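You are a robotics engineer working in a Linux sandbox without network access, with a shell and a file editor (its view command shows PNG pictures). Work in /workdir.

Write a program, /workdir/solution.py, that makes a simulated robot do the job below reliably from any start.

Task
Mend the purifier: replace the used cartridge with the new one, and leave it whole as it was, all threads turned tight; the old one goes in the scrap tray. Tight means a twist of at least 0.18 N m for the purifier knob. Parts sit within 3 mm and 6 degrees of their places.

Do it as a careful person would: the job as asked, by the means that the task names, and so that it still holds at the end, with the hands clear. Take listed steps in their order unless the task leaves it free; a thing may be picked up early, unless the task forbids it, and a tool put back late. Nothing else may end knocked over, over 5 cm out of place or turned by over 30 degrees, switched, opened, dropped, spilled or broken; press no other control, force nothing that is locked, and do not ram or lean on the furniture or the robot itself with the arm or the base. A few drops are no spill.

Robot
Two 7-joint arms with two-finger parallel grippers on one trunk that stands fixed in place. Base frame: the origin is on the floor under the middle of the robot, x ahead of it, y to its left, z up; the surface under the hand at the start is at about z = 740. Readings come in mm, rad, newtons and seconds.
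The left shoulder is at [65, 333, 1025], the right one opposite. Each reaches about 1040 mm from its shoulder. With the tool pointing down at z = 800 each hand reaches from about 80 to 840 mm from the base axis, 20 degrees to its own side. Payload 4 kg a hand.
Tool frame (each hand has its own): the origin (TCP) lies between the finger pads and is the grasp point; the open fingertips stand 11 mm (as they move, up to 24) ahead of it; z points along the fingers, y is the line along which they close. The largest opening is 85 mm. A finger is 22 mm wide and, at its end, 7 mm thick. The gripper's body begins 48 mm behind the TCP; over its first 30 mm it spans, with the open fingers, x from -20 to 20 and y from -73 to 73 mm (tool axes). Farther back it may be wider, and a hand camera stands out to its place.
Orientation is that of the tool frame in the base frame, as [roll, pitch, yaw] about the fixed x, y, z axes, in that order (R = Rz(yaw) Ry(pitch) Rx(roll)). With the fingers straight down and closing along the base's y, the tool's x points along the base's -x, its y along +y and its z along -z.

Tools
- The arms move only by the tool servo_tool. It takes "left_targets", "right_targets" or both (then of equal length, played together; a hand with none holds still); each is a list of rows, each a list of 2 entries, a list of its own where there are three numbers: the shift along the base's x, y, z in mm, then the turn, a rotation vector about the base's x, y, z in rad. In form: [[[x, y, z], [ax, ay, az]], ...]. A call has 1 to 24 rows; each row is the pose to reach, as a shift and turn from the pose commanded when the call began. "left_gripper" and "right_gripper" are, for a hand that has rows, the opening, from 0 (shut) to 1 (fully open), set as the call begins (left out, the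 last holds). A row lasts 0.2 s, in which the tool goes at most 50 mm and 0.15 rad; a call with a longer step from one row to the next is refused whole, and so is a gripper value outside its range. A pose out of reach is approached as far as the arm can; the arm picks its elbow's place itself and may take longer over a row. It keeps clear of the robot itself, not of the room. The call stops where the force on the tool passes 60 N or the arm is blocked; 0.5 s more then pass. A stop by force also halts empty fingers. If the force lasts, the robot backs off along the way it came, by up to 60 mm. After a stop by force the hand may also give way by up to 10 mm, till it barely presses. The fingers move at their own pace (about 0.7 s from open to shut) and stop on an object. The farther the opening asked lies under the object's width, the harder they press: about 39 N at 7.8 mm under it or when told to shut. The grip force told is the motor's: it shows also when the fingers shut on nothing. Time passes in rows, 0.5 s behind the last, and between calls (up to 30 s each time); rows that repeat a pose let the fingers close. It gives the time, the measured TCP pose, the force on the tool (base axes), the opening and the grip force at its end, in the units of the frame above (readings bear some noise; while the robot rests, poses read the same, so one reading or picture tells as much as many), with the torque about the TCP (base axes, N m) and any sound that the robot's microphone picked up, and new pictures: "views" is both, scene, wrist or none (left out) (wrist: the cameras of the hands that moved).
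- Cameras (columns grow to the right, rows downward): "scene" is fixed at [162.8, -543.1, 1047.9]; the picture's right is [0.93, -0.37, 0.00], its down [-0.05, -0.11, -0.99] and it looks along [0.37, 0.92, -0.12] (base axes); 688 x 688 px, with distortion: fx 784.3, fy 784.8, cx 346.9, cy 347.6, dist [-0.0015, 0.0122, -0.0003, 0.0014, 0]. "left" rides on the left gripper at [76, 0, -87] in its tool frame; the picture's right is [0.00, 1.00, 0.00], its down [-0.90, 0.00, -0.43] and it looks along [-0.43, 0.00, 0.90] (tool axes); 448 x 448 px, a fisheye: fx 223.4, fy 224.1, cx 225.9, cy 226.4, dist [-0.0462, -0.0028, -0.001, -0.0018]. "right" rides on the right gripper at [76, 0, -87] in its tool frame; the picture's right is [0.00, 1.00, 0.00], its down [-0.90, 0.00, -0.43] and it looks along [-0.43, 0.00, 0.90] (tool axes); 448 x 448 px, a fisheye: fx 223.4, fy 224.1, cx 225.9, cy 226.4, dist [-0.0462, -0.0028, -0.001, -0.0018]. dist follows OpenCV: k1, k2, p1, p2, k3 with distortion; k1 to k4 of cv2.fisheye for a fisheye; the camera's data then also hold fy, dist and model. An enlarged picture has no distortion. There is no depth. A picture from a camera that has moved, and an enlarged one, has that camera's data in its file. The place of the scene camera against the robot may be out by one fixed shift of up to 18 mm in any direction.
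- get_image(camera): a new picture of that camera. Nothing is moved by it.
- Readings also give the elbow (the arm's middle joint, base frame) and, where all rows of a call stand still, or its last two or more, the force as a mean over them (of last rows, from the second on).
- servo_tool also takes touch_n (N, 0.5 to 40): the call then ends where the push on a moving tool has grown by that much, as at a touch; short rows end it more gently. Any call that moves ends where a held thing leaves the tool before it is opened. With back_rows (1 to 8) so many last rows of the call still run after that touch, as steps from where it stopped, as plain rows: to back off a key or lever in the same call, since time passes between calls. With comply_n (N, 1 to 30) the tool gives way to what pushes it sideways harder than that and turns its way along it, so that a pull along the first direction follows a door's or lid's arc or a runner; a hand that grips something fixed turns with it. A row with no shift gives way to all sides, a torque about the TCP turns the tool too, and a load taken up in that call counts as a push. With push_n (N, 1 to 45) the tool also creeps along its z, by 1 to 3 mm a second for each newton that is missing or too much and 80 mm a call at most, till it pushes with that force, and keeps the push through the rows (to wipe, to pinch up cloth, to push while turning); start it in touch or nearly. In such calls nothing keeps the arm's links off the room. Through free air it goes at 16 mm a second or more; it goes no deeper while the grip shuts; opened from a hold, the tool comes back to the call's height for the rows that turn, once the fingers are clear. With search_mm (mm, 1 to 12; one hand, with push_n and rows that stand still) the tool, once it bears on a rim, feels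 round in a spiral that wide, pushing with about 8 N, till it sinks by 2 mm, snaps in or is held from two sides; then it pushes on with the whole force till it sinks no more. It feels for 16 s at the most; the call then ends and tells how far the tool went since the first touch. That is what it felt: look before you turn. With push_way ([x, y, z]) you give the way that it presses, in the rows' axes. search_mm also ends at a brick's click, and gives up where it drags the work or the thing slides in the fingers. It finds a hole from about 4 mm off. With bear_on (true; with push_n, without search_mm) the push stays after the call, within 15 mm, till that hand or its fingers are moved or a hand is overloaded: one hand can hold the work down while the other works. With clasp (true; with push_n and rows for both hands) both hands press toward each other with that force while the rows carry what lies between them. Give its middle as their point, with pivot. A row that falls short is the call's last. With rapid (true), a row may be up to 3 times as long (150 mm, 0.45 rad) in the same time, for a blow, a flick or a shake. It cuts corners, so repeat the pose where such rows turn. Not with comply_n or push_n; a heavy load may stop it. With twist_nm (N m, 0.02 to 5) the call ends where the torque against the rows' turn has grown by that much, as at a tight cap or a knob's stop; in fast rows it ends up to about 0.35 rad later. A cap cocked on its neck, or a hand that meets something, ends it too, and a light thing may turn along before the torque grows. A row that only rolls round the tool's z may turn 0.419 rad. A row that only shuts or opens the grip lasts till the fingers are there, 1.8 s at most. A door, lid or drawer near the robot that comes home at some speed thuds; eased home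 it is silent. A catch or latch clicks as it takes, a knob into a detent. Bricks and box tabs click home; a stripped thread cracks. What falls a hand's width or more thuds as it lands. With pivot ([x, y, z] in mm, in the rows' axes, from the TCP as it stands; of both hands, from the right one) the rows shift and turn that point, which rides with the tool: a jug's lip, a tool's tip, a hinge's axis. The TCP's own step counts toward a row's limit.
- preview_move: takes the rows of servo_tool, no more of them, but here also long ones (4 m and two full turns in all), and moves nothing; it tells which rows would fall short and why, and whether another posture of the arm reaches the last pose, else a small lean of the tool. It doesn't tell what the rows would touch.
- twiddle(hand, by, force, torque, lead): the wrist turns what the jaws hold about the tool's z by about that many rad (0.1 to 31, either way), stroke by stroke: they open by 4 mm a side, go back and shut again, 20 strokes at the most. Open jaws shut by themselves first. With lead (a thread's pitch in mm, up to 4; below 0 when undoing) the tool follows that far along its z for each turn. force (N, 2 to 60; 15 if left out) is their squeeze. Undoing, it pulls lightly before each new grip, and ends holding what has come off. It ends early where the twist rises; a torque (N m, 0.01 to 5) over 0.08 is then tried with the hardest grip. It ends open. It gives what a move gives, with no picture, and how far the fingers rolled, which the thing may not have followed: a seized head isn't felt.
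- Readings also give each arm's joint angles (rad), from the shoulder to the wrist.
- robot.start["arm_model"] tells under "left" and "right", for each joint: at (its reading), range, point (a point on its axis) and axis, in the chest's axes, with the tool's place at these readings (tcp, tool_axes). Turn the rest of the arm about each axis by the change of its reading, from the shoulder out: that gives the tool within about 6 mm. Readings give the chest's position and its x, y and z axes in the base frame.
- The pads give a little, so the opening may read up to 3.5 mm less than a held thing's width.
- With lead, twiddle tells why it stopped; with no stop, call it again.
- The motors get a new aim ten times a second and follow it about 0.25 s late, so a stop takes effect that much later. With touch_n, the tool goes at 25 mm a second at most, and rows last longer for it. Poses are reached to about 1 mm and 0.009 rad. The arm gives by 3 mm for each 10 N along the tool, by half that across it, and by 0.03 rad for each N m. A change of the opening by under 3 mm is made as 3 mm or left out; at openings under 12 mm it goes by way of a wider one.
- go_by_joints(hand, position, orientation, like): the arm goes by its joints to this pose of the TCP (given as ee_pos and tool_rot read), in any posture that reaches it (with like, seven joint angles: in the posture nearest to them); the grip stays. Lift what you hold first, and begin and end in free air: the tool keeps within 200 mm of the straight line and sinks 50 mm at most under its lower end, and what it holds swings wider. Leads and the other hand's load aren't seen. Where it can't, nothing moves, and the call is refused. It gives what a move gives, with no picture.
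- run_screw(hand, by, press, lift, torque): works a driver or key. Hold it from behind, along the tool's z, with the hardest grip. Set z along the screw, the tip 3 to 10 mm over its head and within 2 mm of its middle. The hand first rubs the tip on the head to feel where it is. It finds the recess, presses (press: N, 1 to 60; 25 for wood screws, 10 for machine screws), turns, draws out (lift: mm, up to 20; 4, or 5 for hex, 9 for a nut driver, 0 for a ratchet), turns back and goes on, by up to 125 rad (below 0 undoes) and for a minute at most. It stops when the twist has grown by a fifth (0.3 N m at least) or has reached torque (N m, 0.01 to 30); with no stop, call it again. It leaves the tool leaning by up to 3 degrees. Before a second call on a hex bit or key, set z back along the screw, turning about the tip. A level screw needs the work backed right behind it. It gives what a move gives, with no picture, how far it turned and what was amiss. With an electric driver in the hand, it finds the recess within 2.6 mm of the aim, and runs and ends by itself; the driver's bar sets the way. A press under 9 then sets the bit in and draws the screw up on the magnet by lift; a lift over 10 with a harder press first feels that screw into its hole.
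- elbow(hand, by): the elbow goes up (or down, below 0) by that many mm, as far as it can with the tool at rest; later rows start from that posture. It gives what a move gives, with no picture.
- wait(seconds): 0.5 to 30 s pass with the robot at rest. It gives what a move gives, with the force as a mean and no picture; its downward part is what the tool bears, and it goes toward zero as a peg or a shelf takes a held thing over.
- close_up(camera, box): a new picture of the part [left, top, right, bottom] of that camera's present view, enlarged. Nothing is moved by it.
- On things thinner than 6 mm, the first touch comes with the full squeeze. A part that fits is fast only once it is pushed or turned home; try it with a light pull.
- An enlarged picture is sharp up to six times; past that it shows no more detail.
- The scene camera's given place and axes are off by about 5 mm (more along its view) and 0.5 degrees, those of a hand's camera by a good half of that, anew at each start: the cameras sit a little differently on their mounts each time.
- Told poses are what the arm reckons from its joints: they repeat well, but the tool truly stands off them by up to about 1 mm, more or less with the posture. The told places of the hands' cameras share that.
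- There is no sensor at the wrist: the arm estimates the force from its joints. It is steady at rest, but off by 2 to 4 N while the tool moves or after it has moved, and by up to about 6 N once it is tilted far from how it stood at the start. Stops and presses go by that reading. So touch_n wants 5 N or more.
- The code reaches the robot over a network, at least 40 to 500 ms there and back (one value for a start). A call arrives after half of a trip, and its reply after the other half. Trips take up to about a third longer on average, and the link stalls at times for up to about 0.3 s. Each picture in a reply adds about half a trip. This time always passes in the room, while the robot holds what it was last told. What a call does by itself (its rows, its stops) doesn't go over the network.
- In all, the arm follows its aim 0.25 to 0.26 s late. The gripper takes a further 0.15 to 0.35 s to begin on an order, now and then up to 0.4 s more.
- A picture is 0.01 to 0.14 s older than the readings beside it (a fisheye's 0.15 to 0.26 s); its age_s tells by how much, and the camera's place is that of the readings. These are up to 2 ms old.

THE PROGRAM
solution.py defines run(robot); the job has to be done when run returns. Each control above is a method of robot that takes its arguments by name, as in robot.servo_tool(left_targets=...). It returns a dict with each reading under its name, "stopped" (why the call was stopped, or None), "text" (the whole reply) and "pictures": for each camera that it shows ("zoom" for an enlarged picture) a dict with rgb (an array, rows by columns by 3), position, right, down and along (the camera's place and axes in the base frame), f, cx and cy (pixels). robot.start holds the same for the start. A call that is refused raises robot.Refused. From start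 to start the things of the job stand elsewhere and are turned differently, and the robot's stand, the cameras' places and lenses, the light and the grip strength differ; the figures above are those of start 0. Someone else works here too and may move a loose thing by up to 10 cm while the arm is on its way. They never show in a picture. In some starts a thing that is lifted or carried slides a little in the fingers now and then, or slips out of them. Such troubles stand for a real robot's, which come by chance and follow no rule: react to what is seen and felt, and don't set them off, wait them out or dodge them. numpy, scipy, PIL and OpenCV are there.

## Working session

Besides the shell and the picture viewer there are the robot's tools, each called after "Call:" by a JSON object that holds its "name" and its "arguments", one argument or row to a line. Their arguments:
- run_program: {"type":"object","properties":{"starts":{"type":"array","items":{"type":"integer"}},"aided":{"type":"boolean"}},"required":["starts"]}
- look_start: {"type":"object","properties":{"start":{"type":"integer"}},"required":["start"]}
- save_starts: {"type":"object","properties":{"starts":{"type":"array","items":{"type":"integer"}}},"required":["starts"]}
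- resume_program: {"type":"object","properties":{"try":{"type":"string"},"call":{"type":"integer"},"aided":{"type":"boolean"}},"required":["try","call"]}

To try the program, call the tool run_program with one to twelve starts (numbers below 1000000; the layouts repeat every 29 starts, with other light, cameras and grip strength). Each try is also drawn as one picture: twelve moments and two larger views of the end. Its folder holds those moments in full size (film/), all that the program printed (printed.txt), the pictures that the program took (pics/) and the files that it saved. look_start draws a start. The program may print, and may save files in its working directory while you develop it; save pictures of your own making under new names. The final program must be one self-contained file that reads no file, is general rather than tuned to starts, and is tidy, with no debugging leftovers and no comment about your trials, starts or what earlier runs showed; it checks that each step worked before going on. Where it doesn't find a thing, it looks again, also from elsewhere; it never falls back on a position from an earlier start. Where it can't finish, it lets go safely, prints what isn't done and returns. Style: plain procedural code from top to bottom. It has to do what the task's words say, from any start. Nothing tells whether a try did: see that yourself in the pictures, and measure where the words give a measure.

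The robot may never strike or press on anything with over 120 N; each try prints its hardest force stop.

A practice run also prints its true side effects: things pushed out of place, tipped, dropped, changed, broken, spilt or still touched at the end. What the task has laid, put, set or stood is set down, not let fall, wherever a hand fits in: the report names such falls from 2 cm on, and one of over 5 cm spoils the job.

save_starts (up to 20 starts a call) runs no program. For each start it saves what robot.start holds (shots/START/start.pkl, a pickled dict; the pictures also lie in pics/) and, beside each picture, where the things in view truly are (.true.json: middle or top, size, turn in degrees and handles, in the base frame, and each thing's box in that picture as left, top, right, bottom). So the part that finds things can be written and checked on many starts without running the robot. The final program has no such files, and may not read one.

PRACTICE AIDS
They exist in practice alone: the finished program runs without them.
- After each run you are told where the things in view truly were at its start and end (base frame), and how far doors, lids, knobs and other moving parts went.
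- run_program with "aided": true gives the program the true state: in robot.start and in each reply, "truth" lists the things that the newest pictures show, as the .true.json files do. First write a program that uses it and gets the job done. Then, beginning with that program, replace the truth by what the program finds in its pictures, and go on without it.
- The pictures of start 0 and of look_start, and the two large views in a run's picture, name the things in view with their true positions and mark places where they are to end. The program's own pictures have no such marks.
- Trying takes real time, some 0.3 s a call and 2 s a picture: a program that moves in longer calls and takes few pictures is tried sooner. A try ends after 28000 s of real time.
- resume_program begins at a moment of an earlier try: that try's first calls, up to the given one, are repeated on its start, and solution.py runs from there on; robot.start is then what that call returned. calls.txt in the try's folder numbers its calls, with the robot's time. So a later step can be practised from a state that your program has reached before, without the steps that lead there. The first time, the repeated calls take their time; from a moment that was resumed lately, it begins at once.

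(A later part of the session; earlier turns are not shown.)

```bash
cd /workdir; cat dev/build.sh; wc -l dev/p1.py dev/p2.py; grep -v '^ *[0-9]* *[0-9.]*     ' runs/066_start230/log.txt | cut -c1-220 | tail -80
```

```text
#!/bin/bash
# build.sh [clean | extra files]
cd /workdir; cat dev/p1.py dev/p2.py > dev/sol.py
if [ "$1" = clean ]; then cp dev/sol.py solution.py; else cat dev/sol.py dev/hooks.py "$@" > solution.py; fi
python3 -c "import ast;ast.parse(open('solution.py').read())" && wc -l solution.py
  439 dev/p1.py
  833 dev/p2.py
 1272 total
206  539.1 choose_stance raised Setback the knob is out of reach
206  539.1 STANCE knob [627.21  -1.18 875.  ] [0.16 0.  ]
208  553.2 LYING knob [ 719.91 -164.79  758.5 ] 72 0.40 {'name': 'purifier knob', 'centre': [-825.0, 113.0, 18.0], 'size': [37.0, 37.0, 24.0], 'yaw': 128.0, 'tilt': 90, 'foot_top_z': [-7.0, 44.0]}
208  553.2 LYING knob [ 712.62 -103.39  758.5 ] -82 0.67 {'name': 'purifier knob', 'centre': [-825.0, 113.0, 18.0], 'size': [37.0, 37.0, 24.0], 'yaw': 128.0, 'tilt': 90, 'foot_top_z': [-7.0, 44.0]}
208  553.2 choose_stance raised Setback the knob is out of reach
208  553.2 choose_stance raised Setback the knob is out of reach
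208  553.2 STANCE knob [631.57  37.97 875.  ] [-1.58  0.  ]
210  564.0 LYING knob [ 707.31 -102.98  758.5 ] 32 0.65 {'name': 'purifier knob', 'centre': [-825.0, 113.0, 18.0], 'size': [37.0, 37.0, 24.0], 'yaw': 128.0, 'tilt': 90, 'foot_top_z': [-7.0, 44.0]}
210  564.0 see_lying raised Setback the knob doesn't show anywhere within reach
222  578.3   match 4 dark ground 3738 -> [413.93 345.98] 0.00
222  578.3   match 4 dark ground 39347 -> [ 702.2 -165.6] 0.83
222  578.3 SURVEY {'foot': array([643.68, 200.19, 762.  ]), 'new cartridge': array([798.82, 348.76, 820.  ]), 'scrap tray': array([682.87, 407.48, 770.  ]), 'knob': array([ 702.2, -165.6,  764. ])} front 399.0 wall 604.0
222  578.3 STANCE knob [ 702.2 -165.6  764. ] [-0.66  0.45]
224  581.8   match 1 dark ground 551 -> [ 666. -182.] 0.00
224  581.8 locate raised Setback the knob doesn't show where it was
224  581.8 STANCE knob [643.68 200.19 888.  ] [-0.23  0.  ]
227  586.0   match 1 not table not dark 554 -> [659.32 234.25] 0.05
227  586.0 locate raised Setback the knob doesn't show where it was
227  586.0 LYING knob [401.62 452.33 758.5 ] -49 0.10 {'name': 'purifier knob', 'centre': [-825.0, 113.0, 18.0], 'size': [37.0, 37.0, 24.0], 'yaw': 128.0, 'tilt': 90, 'foot_top_z': [-7.0, 44.0]}
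227  586.0 LYING knob [400.37 130.36 758.5 ] 66 0.10 {'name': 'purifier knob', 'centre': [-825.0, 113.0, 18.0], 'size': [37.0, 37.0, 24.0], 'yaw': 128.0, 'tilt': 90, 'foot_top_z': [-7.0, 44.0]}
227  586.0 LYING knob [400.37 130.36 758.5 ] 66 0.10 {'name': 'purifier knob', 'centre': [-825.0, 113.0, 18.0], 'size': [37.0, 37.0, 24.0], 'yaw': 128.0, 'tilt': 90, 'foot_top_z': [-7.0, 44.0]}
227  586.0 LYING knob [ 705.24 -161.91  758.5 ] -5 0.81 {'name': 'purifier knob', 'centre': [-825.0, 113.0, 18.0], 'size': [37.0, 37.0, 24.0], 'yaw': 128.0, 'tilt': 90, 'foot_top_z': [-7.0, 44.0]}
227  586.0 choose_stance raised Setback the knob is out of reach
227  586.0 choose_stance raised Setback the knob is out of reach
227  586.0 STANCE knob [627.15   2.85 875.  ] [-1.63  0.  ]
229  600.9 LYING knob [ 694.53 -153.9   758.5 ] 45 0.32 {'name': 'purifier knob', 'centre': [-825.0, 113.0, 18.0], 'size': [37.0, 37.0, 24.0], 'yaw': 128.0, 'tilt': 90, 'foot_top_z': [-7.0, 44.0]}
229  600.9 LYING knob [703.6  -95.93 758.5 ] 13 0.72 {'name': 'purifier knob', 'centre': [-825.0, 113.0, 18.0], 'size': [37.0, 37.0, 24.0], 'yaw': 128.0, 'tilt': 90, 'foot_top_z': [-7.0, 44.0]}
229  600.9 choose_stance raised Setback the knob is out of reach
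229  600.9 choose_stance raised Setback the knob is out of reach
229  600.9 STANCE knob [626.16  42.44 875.  ] [-1.38  0.  ]
231  609.8 LYING knob [ 707.48 -103.01  758.5 ] 22 0.92 {'name': 'purifier knob', 'centre': [-825.0, 113.0, 18.0], 'size': [37.0, 37.0, 24.0], 'yaw': 128.0, 'tilt': 90, 'foot_top_z': [-7.0, 44.0]}
231  609.8 see_lying raised Setback the knob doesn't show anywhere within reach
243  623.8   match 4 dark ground 5591 -> [803.74 352.45] 0.74
243  623.8   match 4 dark ground 3738 -> [413.95 256.  ] 0.00
243  623.8   match 4 dark ground 39403 -> [ 704.97 -165.75] 0.82
243  623.8 SURVEY {'foot': array([643.68, 200.19, 762.  ]), 'new cartridge': array([798.82, 348.76, 820.  ]), 'scrap tray': array([682.87, 407.48, 770.  ]), 'knob': array([ 704.97, -165.75,  764.  ])} front 399.0 wall 60
243  623.8 STANCE knob [ 704.97 -165.75  764.  ] [-0.66  0.45]
245  627.4   match 1 dark ground 551 -> [ 666. -170.] 0.00
245  627.4 locate raised Setback the knob doesn't show where it was
245  627.4 STANCE knob [643.68 200.19 888.  ] [-0.23  0.  ]
248  631.5   match 1 not table not dark 554 -> [665.79 220.19] 0.03
248  631.5 locate raised Setback the knob doesn't show where it was
248  631.5 LYING knob [420.52 286.12 758.5 ] -48 0.00 {'name': 'purifier knob', 'centre': [-825.0, 113.0, 18.0], 'size': [37.0, 37.0, 24.0], 'yaw': 128.0, 'tilt': 90, 'foot_top_z': [-7.0, 44.0]}
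248  631.5 LYING knob [416.43 135.56 758.5 ] 17 0.02 {'name': 'purifier knob', 'centre': [-825.0, 113.0, 18.0], 'size': [37.0, 37.0, 24.0], 'yaw': 128.0, 'tilt': 90, 'foot_top_z': [-7.0, 44.0]}
248  631.5 LYING knob [416.43 135.56 758.5 ] 17 0.02 {'name': 'purifier knob', 'centre': [-825.0, 113.0, 18.0], 'size': [37.0, 37.0, 24.0], 'yaw': 128.0, 'tilt': 90, 'foot_top_z': [-7.0, 44.0]}
248  631.5 LYING knob [ 717.14 -172.94  758.5 ] 74 0.75 {'name': 'purifier knob', 'centre': [-825.0, 113.0, 18.0], 'size': [37.0, 37.0, 24.0], 'yaw': 128.0, 'tilt': 90, 'foot_top_z': [-7.0, 44.0]}
248  631.5 choose_stance raised Setback the knob is out of reach
248  631.5 choose_stance raised Setback the knob is out of reach
248  631.5 choose_stance raised Setback the knob is out of reach
248  631.5 STANCE knob [592.85  80.82 875.  ] [-0.45  0.  ]
250  645.2 LYING knob [ 690.  -182.   758.5] -86 0.00 {'name': 'purifier knob', 'centre': [-825.0, 113.0, 18.0], 'size': [37.0, 37.0, 24.0], 'yaw': 128.0, 'tilt': 90, 'foot_top_z': [-7.0, 44.0]}
250  645.2 LYING knob [708.57 -99.35 758.5 ] -14 0.55 {'name': 'purifier knob', 'centre': [-825.0, 113.0, 18.0], 'size': [37.0, 37.0, 24.0], 'yaw': 128.0, 'tilt': 90, 'foot_top_z': [-7.0, 44.0]}
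250  645.2 choose_stance raised Setback the knob is out of reach
250  645.2 choose_stance raised Setback the knob is out of reach
250  645.2 STANCE knob [629.14  40.39 875.  ] [-1.38  0.  ]
252  654.7 LYING knob [ 707.58 -103.49  758.5 ] 25 0.96 {'name': 'purifier knob', 'centre': [-825.0, 113.0, 18.0], 'size': [37.0, 37.0, 24.0], 'yaw': 128.0, 'tilt': 90, 'foot_top_z': [-7.0, 44.0]}
252  654.7 see_lying raised Setback the knob doesn't show anywhere within reach
263  666.5   match 4 dark ground 3738 -> [413.97 256.01] 0.00
263  666.5   match 4 dark ground 39482 -> [ 570.14 -132.97] 1.00
263  666.5 SURVEY {'foot': array([643.68, 200.19, 762.  ]), 'new cartridge': array([798.82, 348.76, 820.  ]), 'scrap tray': array([682.87, 407.48, 770.  ]), 'knob': array([ 570.14, -132.97,  764.  ])} front 399.0 wall 60
263  666.5 STANCE knob [ 570.14 -132.97  764.  ] [-0.75  0.15]
265  669.4   match 1 dark ground 561 -> [571.1 -94.3] 0.30
265  669.4 locate raised Setback the knob doesn't show where it was
265  669.4 STANCE knob [643.68 200.19 888.  ] [-0.23  0.  ]
267  672.2   match 1 not table not dark 554 -> [672.01 190.01] 0.02
267  672.2 locate raised Setback the knob doesn't show where it was
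267  672.2 LYING knob [400.04 361.4  758.5 ] 44 0.24 {'name': 'purifier knob', 'centre': [-825.0, 113.0, 18.0], 'size': [37.0, 37.0, 24.0], 'yaw': 128.0, 'tilt': 90, 'foot_top_z': [-7.0, 44.0]}
267  672.2 LYING knob [400.04 361.4  758.5 ] 32 0.24 {'name': 'purifier knob', 'centre': [-825.0, 113.0, 18.0], 'size': [37.0, 37.0, 24.0], 'yaw': 128.0, 'tilt': 90, 'foot_top_z': [-7.0, 44.0]}
267  672.2 LYING knob [400.04 361.4  758.5 ] 32 0.24 {'name': 'purifier knob', 'centre': [-825.0, 113.0, 18.0], 'size': [37.0, 37.0, 24.0], 'yaw': 128.0, 'tilt': 90, 'foot_top_z': [-7.0, 44.0]}
267  672.2 LYING knob [ 707.11 -170.85  758.5 ] 35 0.71 {'name': 'purifier knob', 'centre': [-825.0, 113.0, 18.0], 'size': [37.0, 37.0, 24.0], 'yaw': 128.0, 'tilt': 90, 'foot_top_z': [-7.0, 44.0]}
267  672.2 choose_stance raised Setback the knob is out of reach
267  672.2 choose_stance raised Setback the knob is out of reach
267  672.2 STANCE knob [628.27  -2.51 875.  ] [0.26 0.  ]
269  687.5 LYING knob [ 720.02 -165.15  758.5 ] -84 0.25 {'name': 'purifier knob', 'centre': [-825.0, 113.0, 18.0], 'size': [37.0, 37.0, 24.0], 'yaw': 128.0, 'tilt': 90, 'foot_top_z': [-7.0, 44.0]}
269  687.5 LYING knob [ 711.8  -102.86  758.5 ] -80 0.66 {'name': 'purifier knob', 'centre': [-825.0, 113.0, 18.0], 'size': [37.0, 37.0, 24.0], 'yaw': 128.0, 'tilt': 90, 'foot_top_z': [-7.0, 44.0]}
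269  687.5 choose_stance raised Setback the knob is out of reach
269  687.5 choose_stance raised Setback the knob is out of reach
269  687.5 STANCE knob [631.08  38.28 875.  ] [-1.48  0.  ]
271  698.7 LYING knob [ 707.48 -105.28  758.5 ] 19 0.80 {'name': 'purifier knob', 'centre': [-825.0, 113.0, 18.0], 'size': [37.0, 37.0, 24.0], 'yaw': 128.0, 'tilt': 90, 'foot_top_z': [-7.0, 44.0]}
271  698.7 see_lying raised Setback the knob doesn't show anywhere within reach
```

```bash
cd /workdir; cat dev/p1.py
```

```text
"""Replace the cartridge of the water purifier.

The left hand takes the purifier apart (knob, housing, seal ring, used cartridge), stands the
used cartridge in the scrap tray and builds the purifier up again round the new one. Every thing
is measured with the hand's camera just before it is taken or built upon.

Lengths are in mm, angles in rad. A thing's place is the middle of its top. A pose of the hand is
[x, y, z, heading, lean]: the heading is the way from the TCP to the camera seen from above, the
lean tips the fingers from straight down toward that way.
"""
from collections import namedtuple
from contextlib import suppress
from types import SimpleNamespace

import cv2
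import numpy as np
from scipy import ndimage
from scipy.optimize import least_squares
from scipy.spatial.transform import Rotation

# ---------------------------------------------------------------- the robot and the things

TABLE = 740.0
UP = np.array([0.0, 0.0, 1.0])
SHOULDER = np.array([65.0, 333.0, 1025.0])
UPPER_ARM, FOREARM, HAND_LENGTH = 421.0, 317.0, 310.0
ARM_SPAN = (265.0, 715.0)               # shoulder to wrist, with a little to spare
WRIST_BEND, ELBOW_RISE = 1.9, 1.6       # an elbow that rises past the upright swings out toward the wall
ELBOW_ROOM, WALL_ROOM = 75.0, 115.0     # what the elbow and the upright hand need from the wall
TRUNK_ROOM = 250.0                      # what the wrist needs from the robot's middle
NEAREST = 370.0                         # up to this x the upright hand comes in with ease
CAMERA = np.array([76.0, 0.0, -87.0])   # in the tool frame
ROD_TOP = TABLE + 135.0
TRAVEL = ROD_TOP + 22.0                 # nothing that the hand carries hangs lower on the way
TRAY_FLOOR = 4.0
IN_TRAY = 45.0                          # a thing this near to the tray's middle is in it
PITCH = 1.25
THREAD = 7.0                            # a loose knob rests this far over its seat
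TIGHT = 0.18                            # N m
TIP = np.array([-0.7, 0.87])            # two leans of the hand, a quarter turn apart

# One half of the hand behind its fingers, as boxes in the tool frame: body, camera, plug, neck, wrist.
HAND = [[(-20, 20), (0, 74), (-80, -48)], [(30, 102), (0, 25), (-110, -72)],
        [(-72, -20), (0, 30), (-120, -78)], [(-55, 55), (0, 55), (-250, -130)], [(-65, 65), (0, 65), (-370, -260)]]
MARGINS = np.array([-6, 0, 6, 12, 18, 27])
CRAMPED = 30.0                          # the awkwardness of a pose in which the hand would just touch a thing

KNOB, HOUSING, RING = "knob", "housing", "seal ring"
USED, NEW, FOOT, TRAY = "used cartridge", "new cartridge", "foot", "scrap tray"

# seat: its top over the table when built in; grip: the TCP's height over its top when held;
# tip: the share of a quarter turn from which, having lain on its side, it settles upright
Part = namedtuple("Part", "radius height seat grip tip colour")
PARTS = {
    KNOB: Part(18.5, 24.0, 148.0, 1.5, 0.65, "dark"),
    HOUSING: Part(29.0, 102.0, 124.0, -8.0, 0.97, "white"),
    RING: Part(19.0, 16.0, 118.0, 8.5, 0.55, "blue"),
    USED: Part(22.0, 80.0, 102.0, -7.0, 0.97, "tan"),
    NEW: Part(22.0, 80.0, 102.0, -7.0, 0.97, "white"),
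    FOOT: Part(65.0, 22.0, 22.0, None, None, "white"),
    TRAY: Part(85.0, 30.0, None, None, None, "red"),
}

# Circular edges: radius, depth under the top, and which side of them the camera sees.
CARTRIDGE_RIMS = [(22.0, 0.7, "far"), (21.3, 0.0, "near"), (22.0, 7.3, "near"), (12.2, 0.0, "all"), (10.0, 2.5, "far")]
RIMS = {
    KNOB: [(18.7, 6.0, "far"), (18.7, 7.3, "near"), (18.7, 24.0, "near")],
    HOUSING: [(29.0, 0.4, "far"), (28.6, 0.0, "near"), (29.1, 24.3, "near"), (29.1, 32.3, "near"), (4.7, 0.0, "all")],
    RING: [(19.0, 0.7, "far"), (18.3, 0.0, "near"), (19.0, 15.5, "near"), (6.4, 0.0, "all")],
    USED: CARTRIDGE_RIMS,
    NEW: CARTRIDGE_RIMS,
    FOOT: [(65.0, 8.0, "all")],
}

# Colours on circles round a thing's place: colour, radius, and the share of the circle it needs.
LOOKS = {
    KNOB: [("dark", 7, 0.6), ("dark", 14, 0.7), ("not dark", 24, 0.6)],
    HOUSING: [("white", 13, 0.7), ("white", 24, 0.7)],
    RING: [("blue", 11, 0.7), ("blue", 16, 0.8), ("not blue", 25, 0.6)],
    USED: [("tan", 15, 0.7), ("tan", 19, 0.7), ("not tan", 28, 0.5)],
    NEW: [("dark", 7, 0.5), ("white", 15, 0.8), ("white", 19, 0.8)],
    FOOT: [("not table", 42, 0.45), ("white", 52, 0.5), ("table", 72, 0.65)],
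    TRAY: [("red", 35, 0.6), ("red", 45, 0.8), ("red", 52, 0.8), ("not red", 90, 0.9)],
}
FAIR_MATCH, GOOD_MATCH = 0.4, 0.75      # scores of such looks, where 1 is a full match

# The middle line of the spout: outward from the rod, to the left of that, height over the table.
BEND = np.linspace(0.0, np.pi, 13)
SPOUT = np.stack([55 + 18.5 * (1 - np.cos(BEND)), 19 * (1 - np.cos(BEND)), 95 + 26 * np.sin(BEND)], 1)

# The map of the table: one point for each cell.
CELL = 3.0
GRID = np.stack(np.meshgrid(np.arange(150, 1000, CELL), np.arange(-200, 680, CELL), indexing="ij"), -1)
BEFORE_ARM = np.array([510.0, 250.0, TABLE])    # where the left hand works with ease
WORK_AREA = (np.abs(GRID - BEFORE_ARM[:2]) < [110, 190]).all(-1)


class Setback(Exception):
    """A step went wrong; it may be tried again."""


class Stuck(Exception):
    """The job can't be finished."""


def at_height(xy, z):
    xy = np.asarray(xy, float)[..., :2]
    return np.concatenate([xy, np.full(xy.shape[:-1] + (1,), float(z))], -1)


def circle(count):
    angles = np.linspace(0, 2 * np.pi, count, endpoint=False)
    return np.stack([np.cos(angles), np.sin(angles), np.zeros(count)], 1)


def lattice(*spans):
    """All combinations of the values in the spans, as rows."""
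    return np.stack(np.meshgrid(*spans), -1).reshape(-1, len(spans)).astype(float)


def way(angle):
    return np.array([np.cos(angle), np.sin(angle), 0.0])


def cells_near(points, radius):
    return np.any([np.linalg.norm(GRID - point[:2], axis=-1) < radius for point in points], 0)


def tool_axes(heading, lean):
    """The tool's x, y and z axes, as columns."""
    x, y, cos, sin = np.cos(heading), np.sin(heading), np.cos(lean), np.sin(lean)
    return np.array([[x * cos, y, x * sin], [y * cos, -x, y * sin], [sin, 0.0, -cos]])


def spout_line(foot, angle):
    return at_height(foot, TABLE) + Rotation.from_euler("z", angle).apply(SPOUT)


# ---------------------------------------------------------------- pictures

def remounted(picture, mount):
    """The picture with its camera shifted by mount[:3] and turned by mount[3:], in its own axes."""
    axes = np.stack([picture["right"], picture["down"], picture["along"]], 1)
    right, down, along = (axes @ Rotation.from_rotvec(mount[3:]).as_matrix()).T
    return dict(picture, position=picture["position"] + axes @ mount[:3], right=right, down=down, along=along)


def project(picture, points):
    """Pixels of points in a fisheye or an enlarged picture."""
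    rays = points - picture["position"]
    x, y, z = rays @ picture["right"], rays @ picture["down"], rays @ picture["along"]
    if picture.get("model") == "fisheye":
        across = np.hypot(x, y) + 1e-9
        angle = np.minimum(np.arctan2(across, z), 1.6)
        scale = angle * np.polyval(np.append(picture["dist"][::-1], 1.0), angle ** 2) / across
    else:
        scale = 1 / z
    return np.stack([picture["cx"] + picture["f"] * x * scale,
                     picture["cy"] + picture.get("fy", picture["f"]) * y * scale], -1)


def sample(image, pixels):
    """The image's values at pixels given as a table of [column, row]."""
    return cv2.remap(image, pixels.astype(np.float32), None, cv2.INTER_LINEAR)


def tones(picture):
    """Per pixel, in logarithms: red over green, blue over green, and brightness."""
    log = np.log(cv2.GaussianBlur(picture["rgb"].astype(np.float32), (0, 0), 1.0) + 8)
    return np.dstack([log[..., 0] - log[..., 1], log[..., 2] - log[..., 1], log.mean(2)])


def table_tone(pictures, cells):
    """The table's tones: the commonest ones in those cells of the map."""
    points = at_height(GRID[cells], TABLE)[None]
    seen = np.concatenate([sample(tones(picture), project(picture, points))[0] for picture in pictures])
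    tone = np.median(seen, 0)
    for _ in range(3):
        off = np.linalg.norm((seen - tone)[:, :2], axis=1)
        tone = np.median(seen[off < off.min() + 0.06], 0)
    return tone


def with_masks(picture, hidden, table):
    """The picture with masks of which pixels have which colour, as compared with the table's tones.

    hidden: outlines, as points in space, of what blocks the view.
    """
    red, blue, light = np.moveaxis(tones(picture) - table, 2, 0)
    paleness = (0.05 * red + 0.12 * blue) / 0.0169     # 0 on the table, 1 on white and grey things
    off_hue = np.abs(0.92 * red - 0.38 * blue)
    rows, columns = np.indices(red.shape)
    seen = (np.hypot(columns - picture["cx"], rows - picture["cy"]) < 0.48 * len(rows)).astype(np.uint8)
    for points in hidden:
        cv2.fillConvexPoly(seen, cv2.convexHull(project(picture, points).astype(np.int32)), 0)
    grey = (off_hue < 0.2) & (paleness > -0.3) & (paleness < 2.6)
    warm_grey = (red > 0.03) & (red < 0.12) & (np.abs(blue) < 0.12)     # as it shows beside a washed-out table
    glare = cv2.GaussianBlur(picture["rgb"], (0, 0), 1.0).min(2) > 245
    shade = (100 * np.clip(-paleness, 0, 0.5)).astype(np.uint8)
    paleness += cv2.medianBlur(shade, 61) / 100        # in the shade, the table and all on it are greener
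    masks = {
        "seen": seen > 0,
        "table": (off_hue < 0.07) & (paleness > -2) & (paleness < 0.5) & (light > -1.0) & ~glare,
        "white": (grey & (paleness > 0.4) & (light > -0.4)) | glare,
        "dark": ((grey | warm_grey) & (light < -0.35)) | ((light < -1.0) & (red < 0.4) & (red > -0.3)),
        "blue": (red < 0.1) & (blue - red > 0.28),
        "tan": (red > -0.03) & (red < 0.45) & (blue < -0.15) & (red - 0.4 * blue > 0.08),
        "red": red > 0.5,
    }
    masks["ground"] = masks["table"] | masks["red"]
    masks["top"] = masks["ground"] | masks["white"]     # the table even where it is washed out, but not the floor
    return dict(picture, masks={name: (mask & (seen > 0)).astype(np.float32) for name, mask in masks.items()})


def on_circles(looks, z):
    """Looks with points in place of their radii."""
    return [(colour, radius * circle(16) + z * UP, share) for colour, radius, share in looks]


def lying_looks(name, angle):
    """The colours in and round a part that lies on its side, along the angle."""
    part = PARTS[name]
    half, spread = part.height / 2, np.linspace(-1, 1, 4)
    inside = lattice((half - 3) * spread, (part.radius - 3) * spread)
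    beside = lattice((half - 3) * spread, [-part.radius - 5, part.radius + 5])
    beyond = lattice([-1.1 * half - 5, 1.1 * half + 5], (part.radius - 3) * spread)
    looks = [(part.colour, inside, 0.6), ("not ground", inside, 0.8), ("ground", beside, 0.4), ("ground", beyond, 0.4)]
    turn = Rotation.from_euler("z", angle)
    return [(colour, turn.apply(at_height(xy, TABLE + part.radius)), share) for colour, xy, share in looks]


def match(pictures, looks, xy):
    """How well (0 to 1, a little more for a full match) the looks fit at the places xy."""
    score, fullness = np.ones(len(xy)), np.zeros(len(xy))
    for colour, offsets, share in looks:
        points = at_height(xy, 0)[:, None] + offsets
        hits, seen = 0.0, 0.0
        for picture in pictures:
            pixels = project(picture, points)
            hits = hits + sample(picture["masks"][colour.replace("not ", "")], pixels).sum(1)
            seen = seen + sample(picture["masks"]["seen"], pixels).sum(1)
        part = (seen - hits if colour.startswith("not ") else hits) / np.maximum(seen, 0.75 * len(offsets))
        score *= np.minimum(part / share, 1)
        fullness += part / len(looks)
    return score * (0.8 + 0.25 * fullness)


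def best_match(pictures, looks, cells, before=()):
    """The place among the map's cells where the looks fit best, and its score.

    What already looked like that in the pictures from before counts less.
    """
    def scores(xy):
        return match(pictures, looks, xy) - 0.3 * match(before, looks, xy)

    rough = GRID[::2, ::2][cells[::2, ::2]]
    if not len(rough):
        return np.zeros(2), 0.0
    steps = np.linspace(-0.35, 0.35, 33) * max(np.abs(offsets[:, :2]).max() for _, offsets, _ in looks)
    near = rough[np.argmax(scores(rough))] + lattice(steps, steps)
    score = scores(near)
    return np.average(near, 0, np.maximum(score - score.max() + 0.05, 0)), score.max()


def find_lying(pictures, name, cells, before=()):
    """Where among the cells a part lies on its side: its middle, the angle of its axis, the score."""
    angles = np.radians(np.arange(0, 180, 7.5))
    places, scores = zip(*(best_match(pictures, lying_looks(name, angle), cells, before) for angle in angles))
    middle = places[np.argmax(scores)]
    weights = np.maximum(np.array(scores) - max(scores) + 0.03, 0) * (np.linalg.norm(places - middle, axis=1) < 15)
    return at_height(middle, TABLE + PARTS[name].radius), np.angle(weights @ np.exp(2j * angles)) / 2, max(scores)


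def top_end(picture, name, middle, ends):
    """Toward which of the two ends the top of the lying housing or knob is."""
    if name == HOUSING:         # its blue band is near its top
        bands = [middle + PARTS[name].radius * UP + np.outer(np.arange(18, 29), way(end)) for end in ends]
        tone = sample(tones(picture), project(picture, np.array(bands))).mean(1)
        return ends[np.argmax(tone[:, 1] - tone[:, 0])]
    lines = [middle + aside * way(end + np.pi / 2) + np.outer(np.arange(4, 19, 0.25), way(end))
             for end in ends for aside in (-14, 0, 14)]
    like_table = sample(tones(picture), project(picture, np.array(lines))) @ [-2, -4, 1]
    edges = np.argmax(ndimage.gaussian_filter1d(like_table, 3.0, order=1), 1)
    return ends[np.argmax(edges.reshape(2, 3) @ [-1, 2, -1])]      # the knob's dome bulges


def shows_hole(picture, top):
    """Whether the knob's threaded hole faces up."""
    circles = np.stack([top + radius * circle(16) for radius in (2, 8)])
    middle, around = sample(tones(picture), project(picture, circles))[..., 2]
    return middle.mean() < around.min() - 0.2


def votes(pictures, colour):
    """In how many of the pictures each of the map's cells shows the colour."""
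    return sum(sample(picture["masks"][colour], project(picture, at_height(GRID, TABLE))) for picture in pictures)


def map_of(pictures, colour):
    """The largest patch of the map's cells in which the colour shows."""
    cells = (votes(pictures, colour) > np.maximum(0.4 * votes(pictures, "seen"), 0.5)).astype(np.uint8)
    labels, _ = ndimage.label(ndimage.binary_opening(cv2.medianBlur(cells, 5), iterations=2))
    return labels == 1 + np.argmax(np.bincount(labels.ravel(), minlength=2)[1:])


def table_edges(pictures):
    """The x of the table's front edge and the y of the wall at its left.

    Shadows on the wall can look green, so the inner estimates of it count most.
    """
    x, y = GRID[:, 0, 0], GRID[0, :, 1]
    top, seen = (votes(pictures, colour)[:, (y > 0) & (y < 450)].sum(1) for colour in ("top", "seen"))
    front = x[np.argmax(ndimage.gaussian_filter1d(top / np.maximum(seen, 30), 2.0, order=1)[x < BEFORE_ARM[0]])] + CELL
    ground = map_of(pictures, "ground")
    ends = np.where(ground, y, -np.inf).max(1)[(x > front + 20) & (x < front + 400)]
    ends = ends[ends > SHOULDER[1] + WALL_ROOM]
    if len(ends) < 20:
        raise Setback("the table doesn't show")
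    return front, np.percentile(ends, 25)


def spout_angle(pictures, foot):
    """The way in which the spout stands: where its bend shows as a line on any ground."""
    angles = np.radians(np.arange(0, 360, 2.0))
    lines = np.stack([spout_line(foot, angle)[2:] for angle in angles])
    chords = lines[:, -1:] - lines[:, :1]
    side = np.cross(UP, chords / np.linalg.norm(chords, axis=-1, keepdims=True)) * 9
    score = np.zeros(len(angles))
    for picture in pictures:
        tone = tones(picture) * np.float32([3, 3, 1])
        middle, left, right = (sample(tone, project(picture, lines + k * side)) for k in (0, 1, -1))
        ridge = np.minimum(np.linalg.norm(middle - left, axis=-1), np.linalg.norm(middle - right, axis=-1))
        ridge = np.clip(ridge - 0.5 * np.linalg.norm(left - right, axis=-1), 0, 0.3)
        score += (ridge * sample(picture["masks"]["seen"], project(picture, lines))).sum(1)
    return angles[np.argmax(ndimage.gaussian_filter1d(score, 1.0, mode="wrap"))]


def rim_points(name, camera, held):
    """Points on those rims of a thing that a camera sees (in the thing's axes), and their tangents."""
    around = circle(72)
    if held:
        around = around[np.abs(around[:, 1]) < 0.93]     # the pads hide the rest
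    points, tangents = [], []
    for radius, depth, side in RIMS[name]:
        facing = around @ camera > radius
        shown = around[{"all": facing | ~facing, "near": facing, "far": ~facing}[side]][::1 if radius > 8 else 2]
        points.append(radius * shown + depth * UP)
        tangents.append(np.cross(UP, shown))
    return np.concatenate(points), np.concatenate(tangents)


def edge_field(picture, scale):
    """The picture's gradients as xx, 2xy and yy, in units of its grain. scale: pixels to the mm."""
    image = np.log(cv2.GaussianBlur(picture["rgb"].astype(np.float32), (0, 0), max(1.0, 0.2 * scale)) + 25)
    dx, dy = cv2.Sobel(image, -1, 1, 0), cv2.Sobel(image, -1, 0, 1)
    field = np.dstack([(dx * dx).sum(2), 2 * (dx * dy).sum(2), (dy * dy).sum(2)])
    return field / (np.median(field[..., 0] + field[..., 2]) + 1e-6)


def edge_strength(field, pixels, normals):
    weights = np.stack([normals[..., 0] ** 2, normals[..., 0] * normals[..., 1], normals[..., 1] ** 2], -1)
    return np.sqrt(np.maximum((sample(field, pixels) * weights).sum(-1), 0))


def fit_rims(picture, name, top, axes, shifts, tilts=(0.0,), held=False):
    """Fit a thing's rims to the edges in an enlarged picture.

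    The thing is sought at top + axes @ shift, upright along -axes[:, 2] but for a tilt about
    axes[:, 1]; shifts and tilts are the first guesses. A held thing's tilt is fitted too.
    Returns [shift, tilt] and the share of the rims that lies on an edge.
    """
    camera = tool_axes(0, np.mean(tilts)) @ axes.T @ (picture["position"] - top) * [1, -1, -1]
    points, tangents = rim_points(name, camera, held)
    scale = picture["f"] / np.linalg.norm(top - picture["position"])
    field, free = edge_field(picture, scale), 4 if held else 3

    def pixels(shift, tilt, model=points):
        turned = model * [1, -1, -1] @ tool_axes(0, tilt)
        return project(picture, top + (turned + shift) @ axes.T)

    def normals(shift, tilt):
        along = pixels(shift, tilt, points + 0.01 * tangents) - pixels(shift, tilt)
        return along[:, ::-1] * [1, -1] / np.linalg.norm(along, axis=1, keepdims=True)

    def refine(found):
        for band in (1.2, 0.8, 0.5, 0.5):
            normal, steps = normals(found[:3], found[3]), np.linspace(-band, band, 31) * scale
            lines = pixels(found[:3], found[3])[:, None] + normal[:, None] * steps[:, None]
            strength = edge_strength(field, lines, normal[:, None])
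            peak = np.argmax(strength, 1)
            marks = lines[np.arange(len(lines)), peak]
            clear = (strength.max(1) > 2) & (peak > 0) & (peak < len(steps) - 1)
            if clear.sum() < 12:
                return found, 0.0

            def misses(values):
                values = np.append(values, found[free:])
                return ((pixels(values[:3], values[3]) - marks) * normal).sum(1)[clear] / scale

            found[:free] = least_squares(misses, found[:free], loss="cauchy", f_scale=0.15,
                                         x_scale=[1, 1, 3, 0.03][:free], max_nfev=15).x
        return found, np.sum(np.abs(misses(found[:free])) < 0.3) / len(points)

    # For the rough search, faint and strong edges count alike.
    even = field / (cv2.GaussianBlur(field[..., 0] + field[..., 2], (0, 0), scale) + 9)[..., None]
    even = cv2.GaussianBlur(even, (0, 0), 0.35 * scale)
    guesses = np.concatenate([np.column_stack([shifts, np.full(len(shifts), tilt)]) for tilt in tilts])
    scores = np.concatenate([edge_strength(even, pixels(shifts[:, None], tilt), normals(np.zeros(3), tilt)).mean(1)
                             for tilt in tilts])
    return max((refine(guess) for guess in guesses[np.argsort(-scores)[:5]]), key=lambda fit: fit[1])


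def fit_standing(picture, name, guess):
    """The top of an upright thing near guess as its rims show it, and the share of them that fits."""
    steps, axes = np.linspace(-10, 10, 31), tool_axes(0, 0)
    found, share = fit_rims(picture, name, guess, axes, lattice(steps, steps, [-8, -4, 0, 4, 8]))
    return guess + axes @ found[:3], share


def on_level(picture, point, z):
    """Where the ray from the camera through the point meets the height z."""
    ray = point - picture["position"]
    return picture["position"] + ray * (z - picture["position"][2]) / ray[2]


def solve_mount(views, z):
    """The error of the camera's mount from views (picture, fitted point) of one point at height z."""
    marks = [project(picture, point) for picture, point in views]

    def misses(values):
        point = at_height(values[6:], z)
        errors = [(project(remounted(picture, values[:6]), point) - mark)
                  * np.linalg.norm(point - picture["position"]) / picture["f"]
                  for (picture, _), mark in zip(views, marks)]
        return np.concatenate(errors + [0.15 * values[:6] / [2.5, 2.5, 2.5, 0.005, 0.005, 0.005]])

    start = np.append(np.zeros(6), np.mean([point[:2] for _, point in views], 0))
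    solution = least_squares(misses, start, x_scale=[1, 1, 1, 0.005, 0.005, 0.005, 1, 1])
    return solution.x[:6], at_height(solution.x[6:], z), np.abs(solution.fun[:-6]).max()
```

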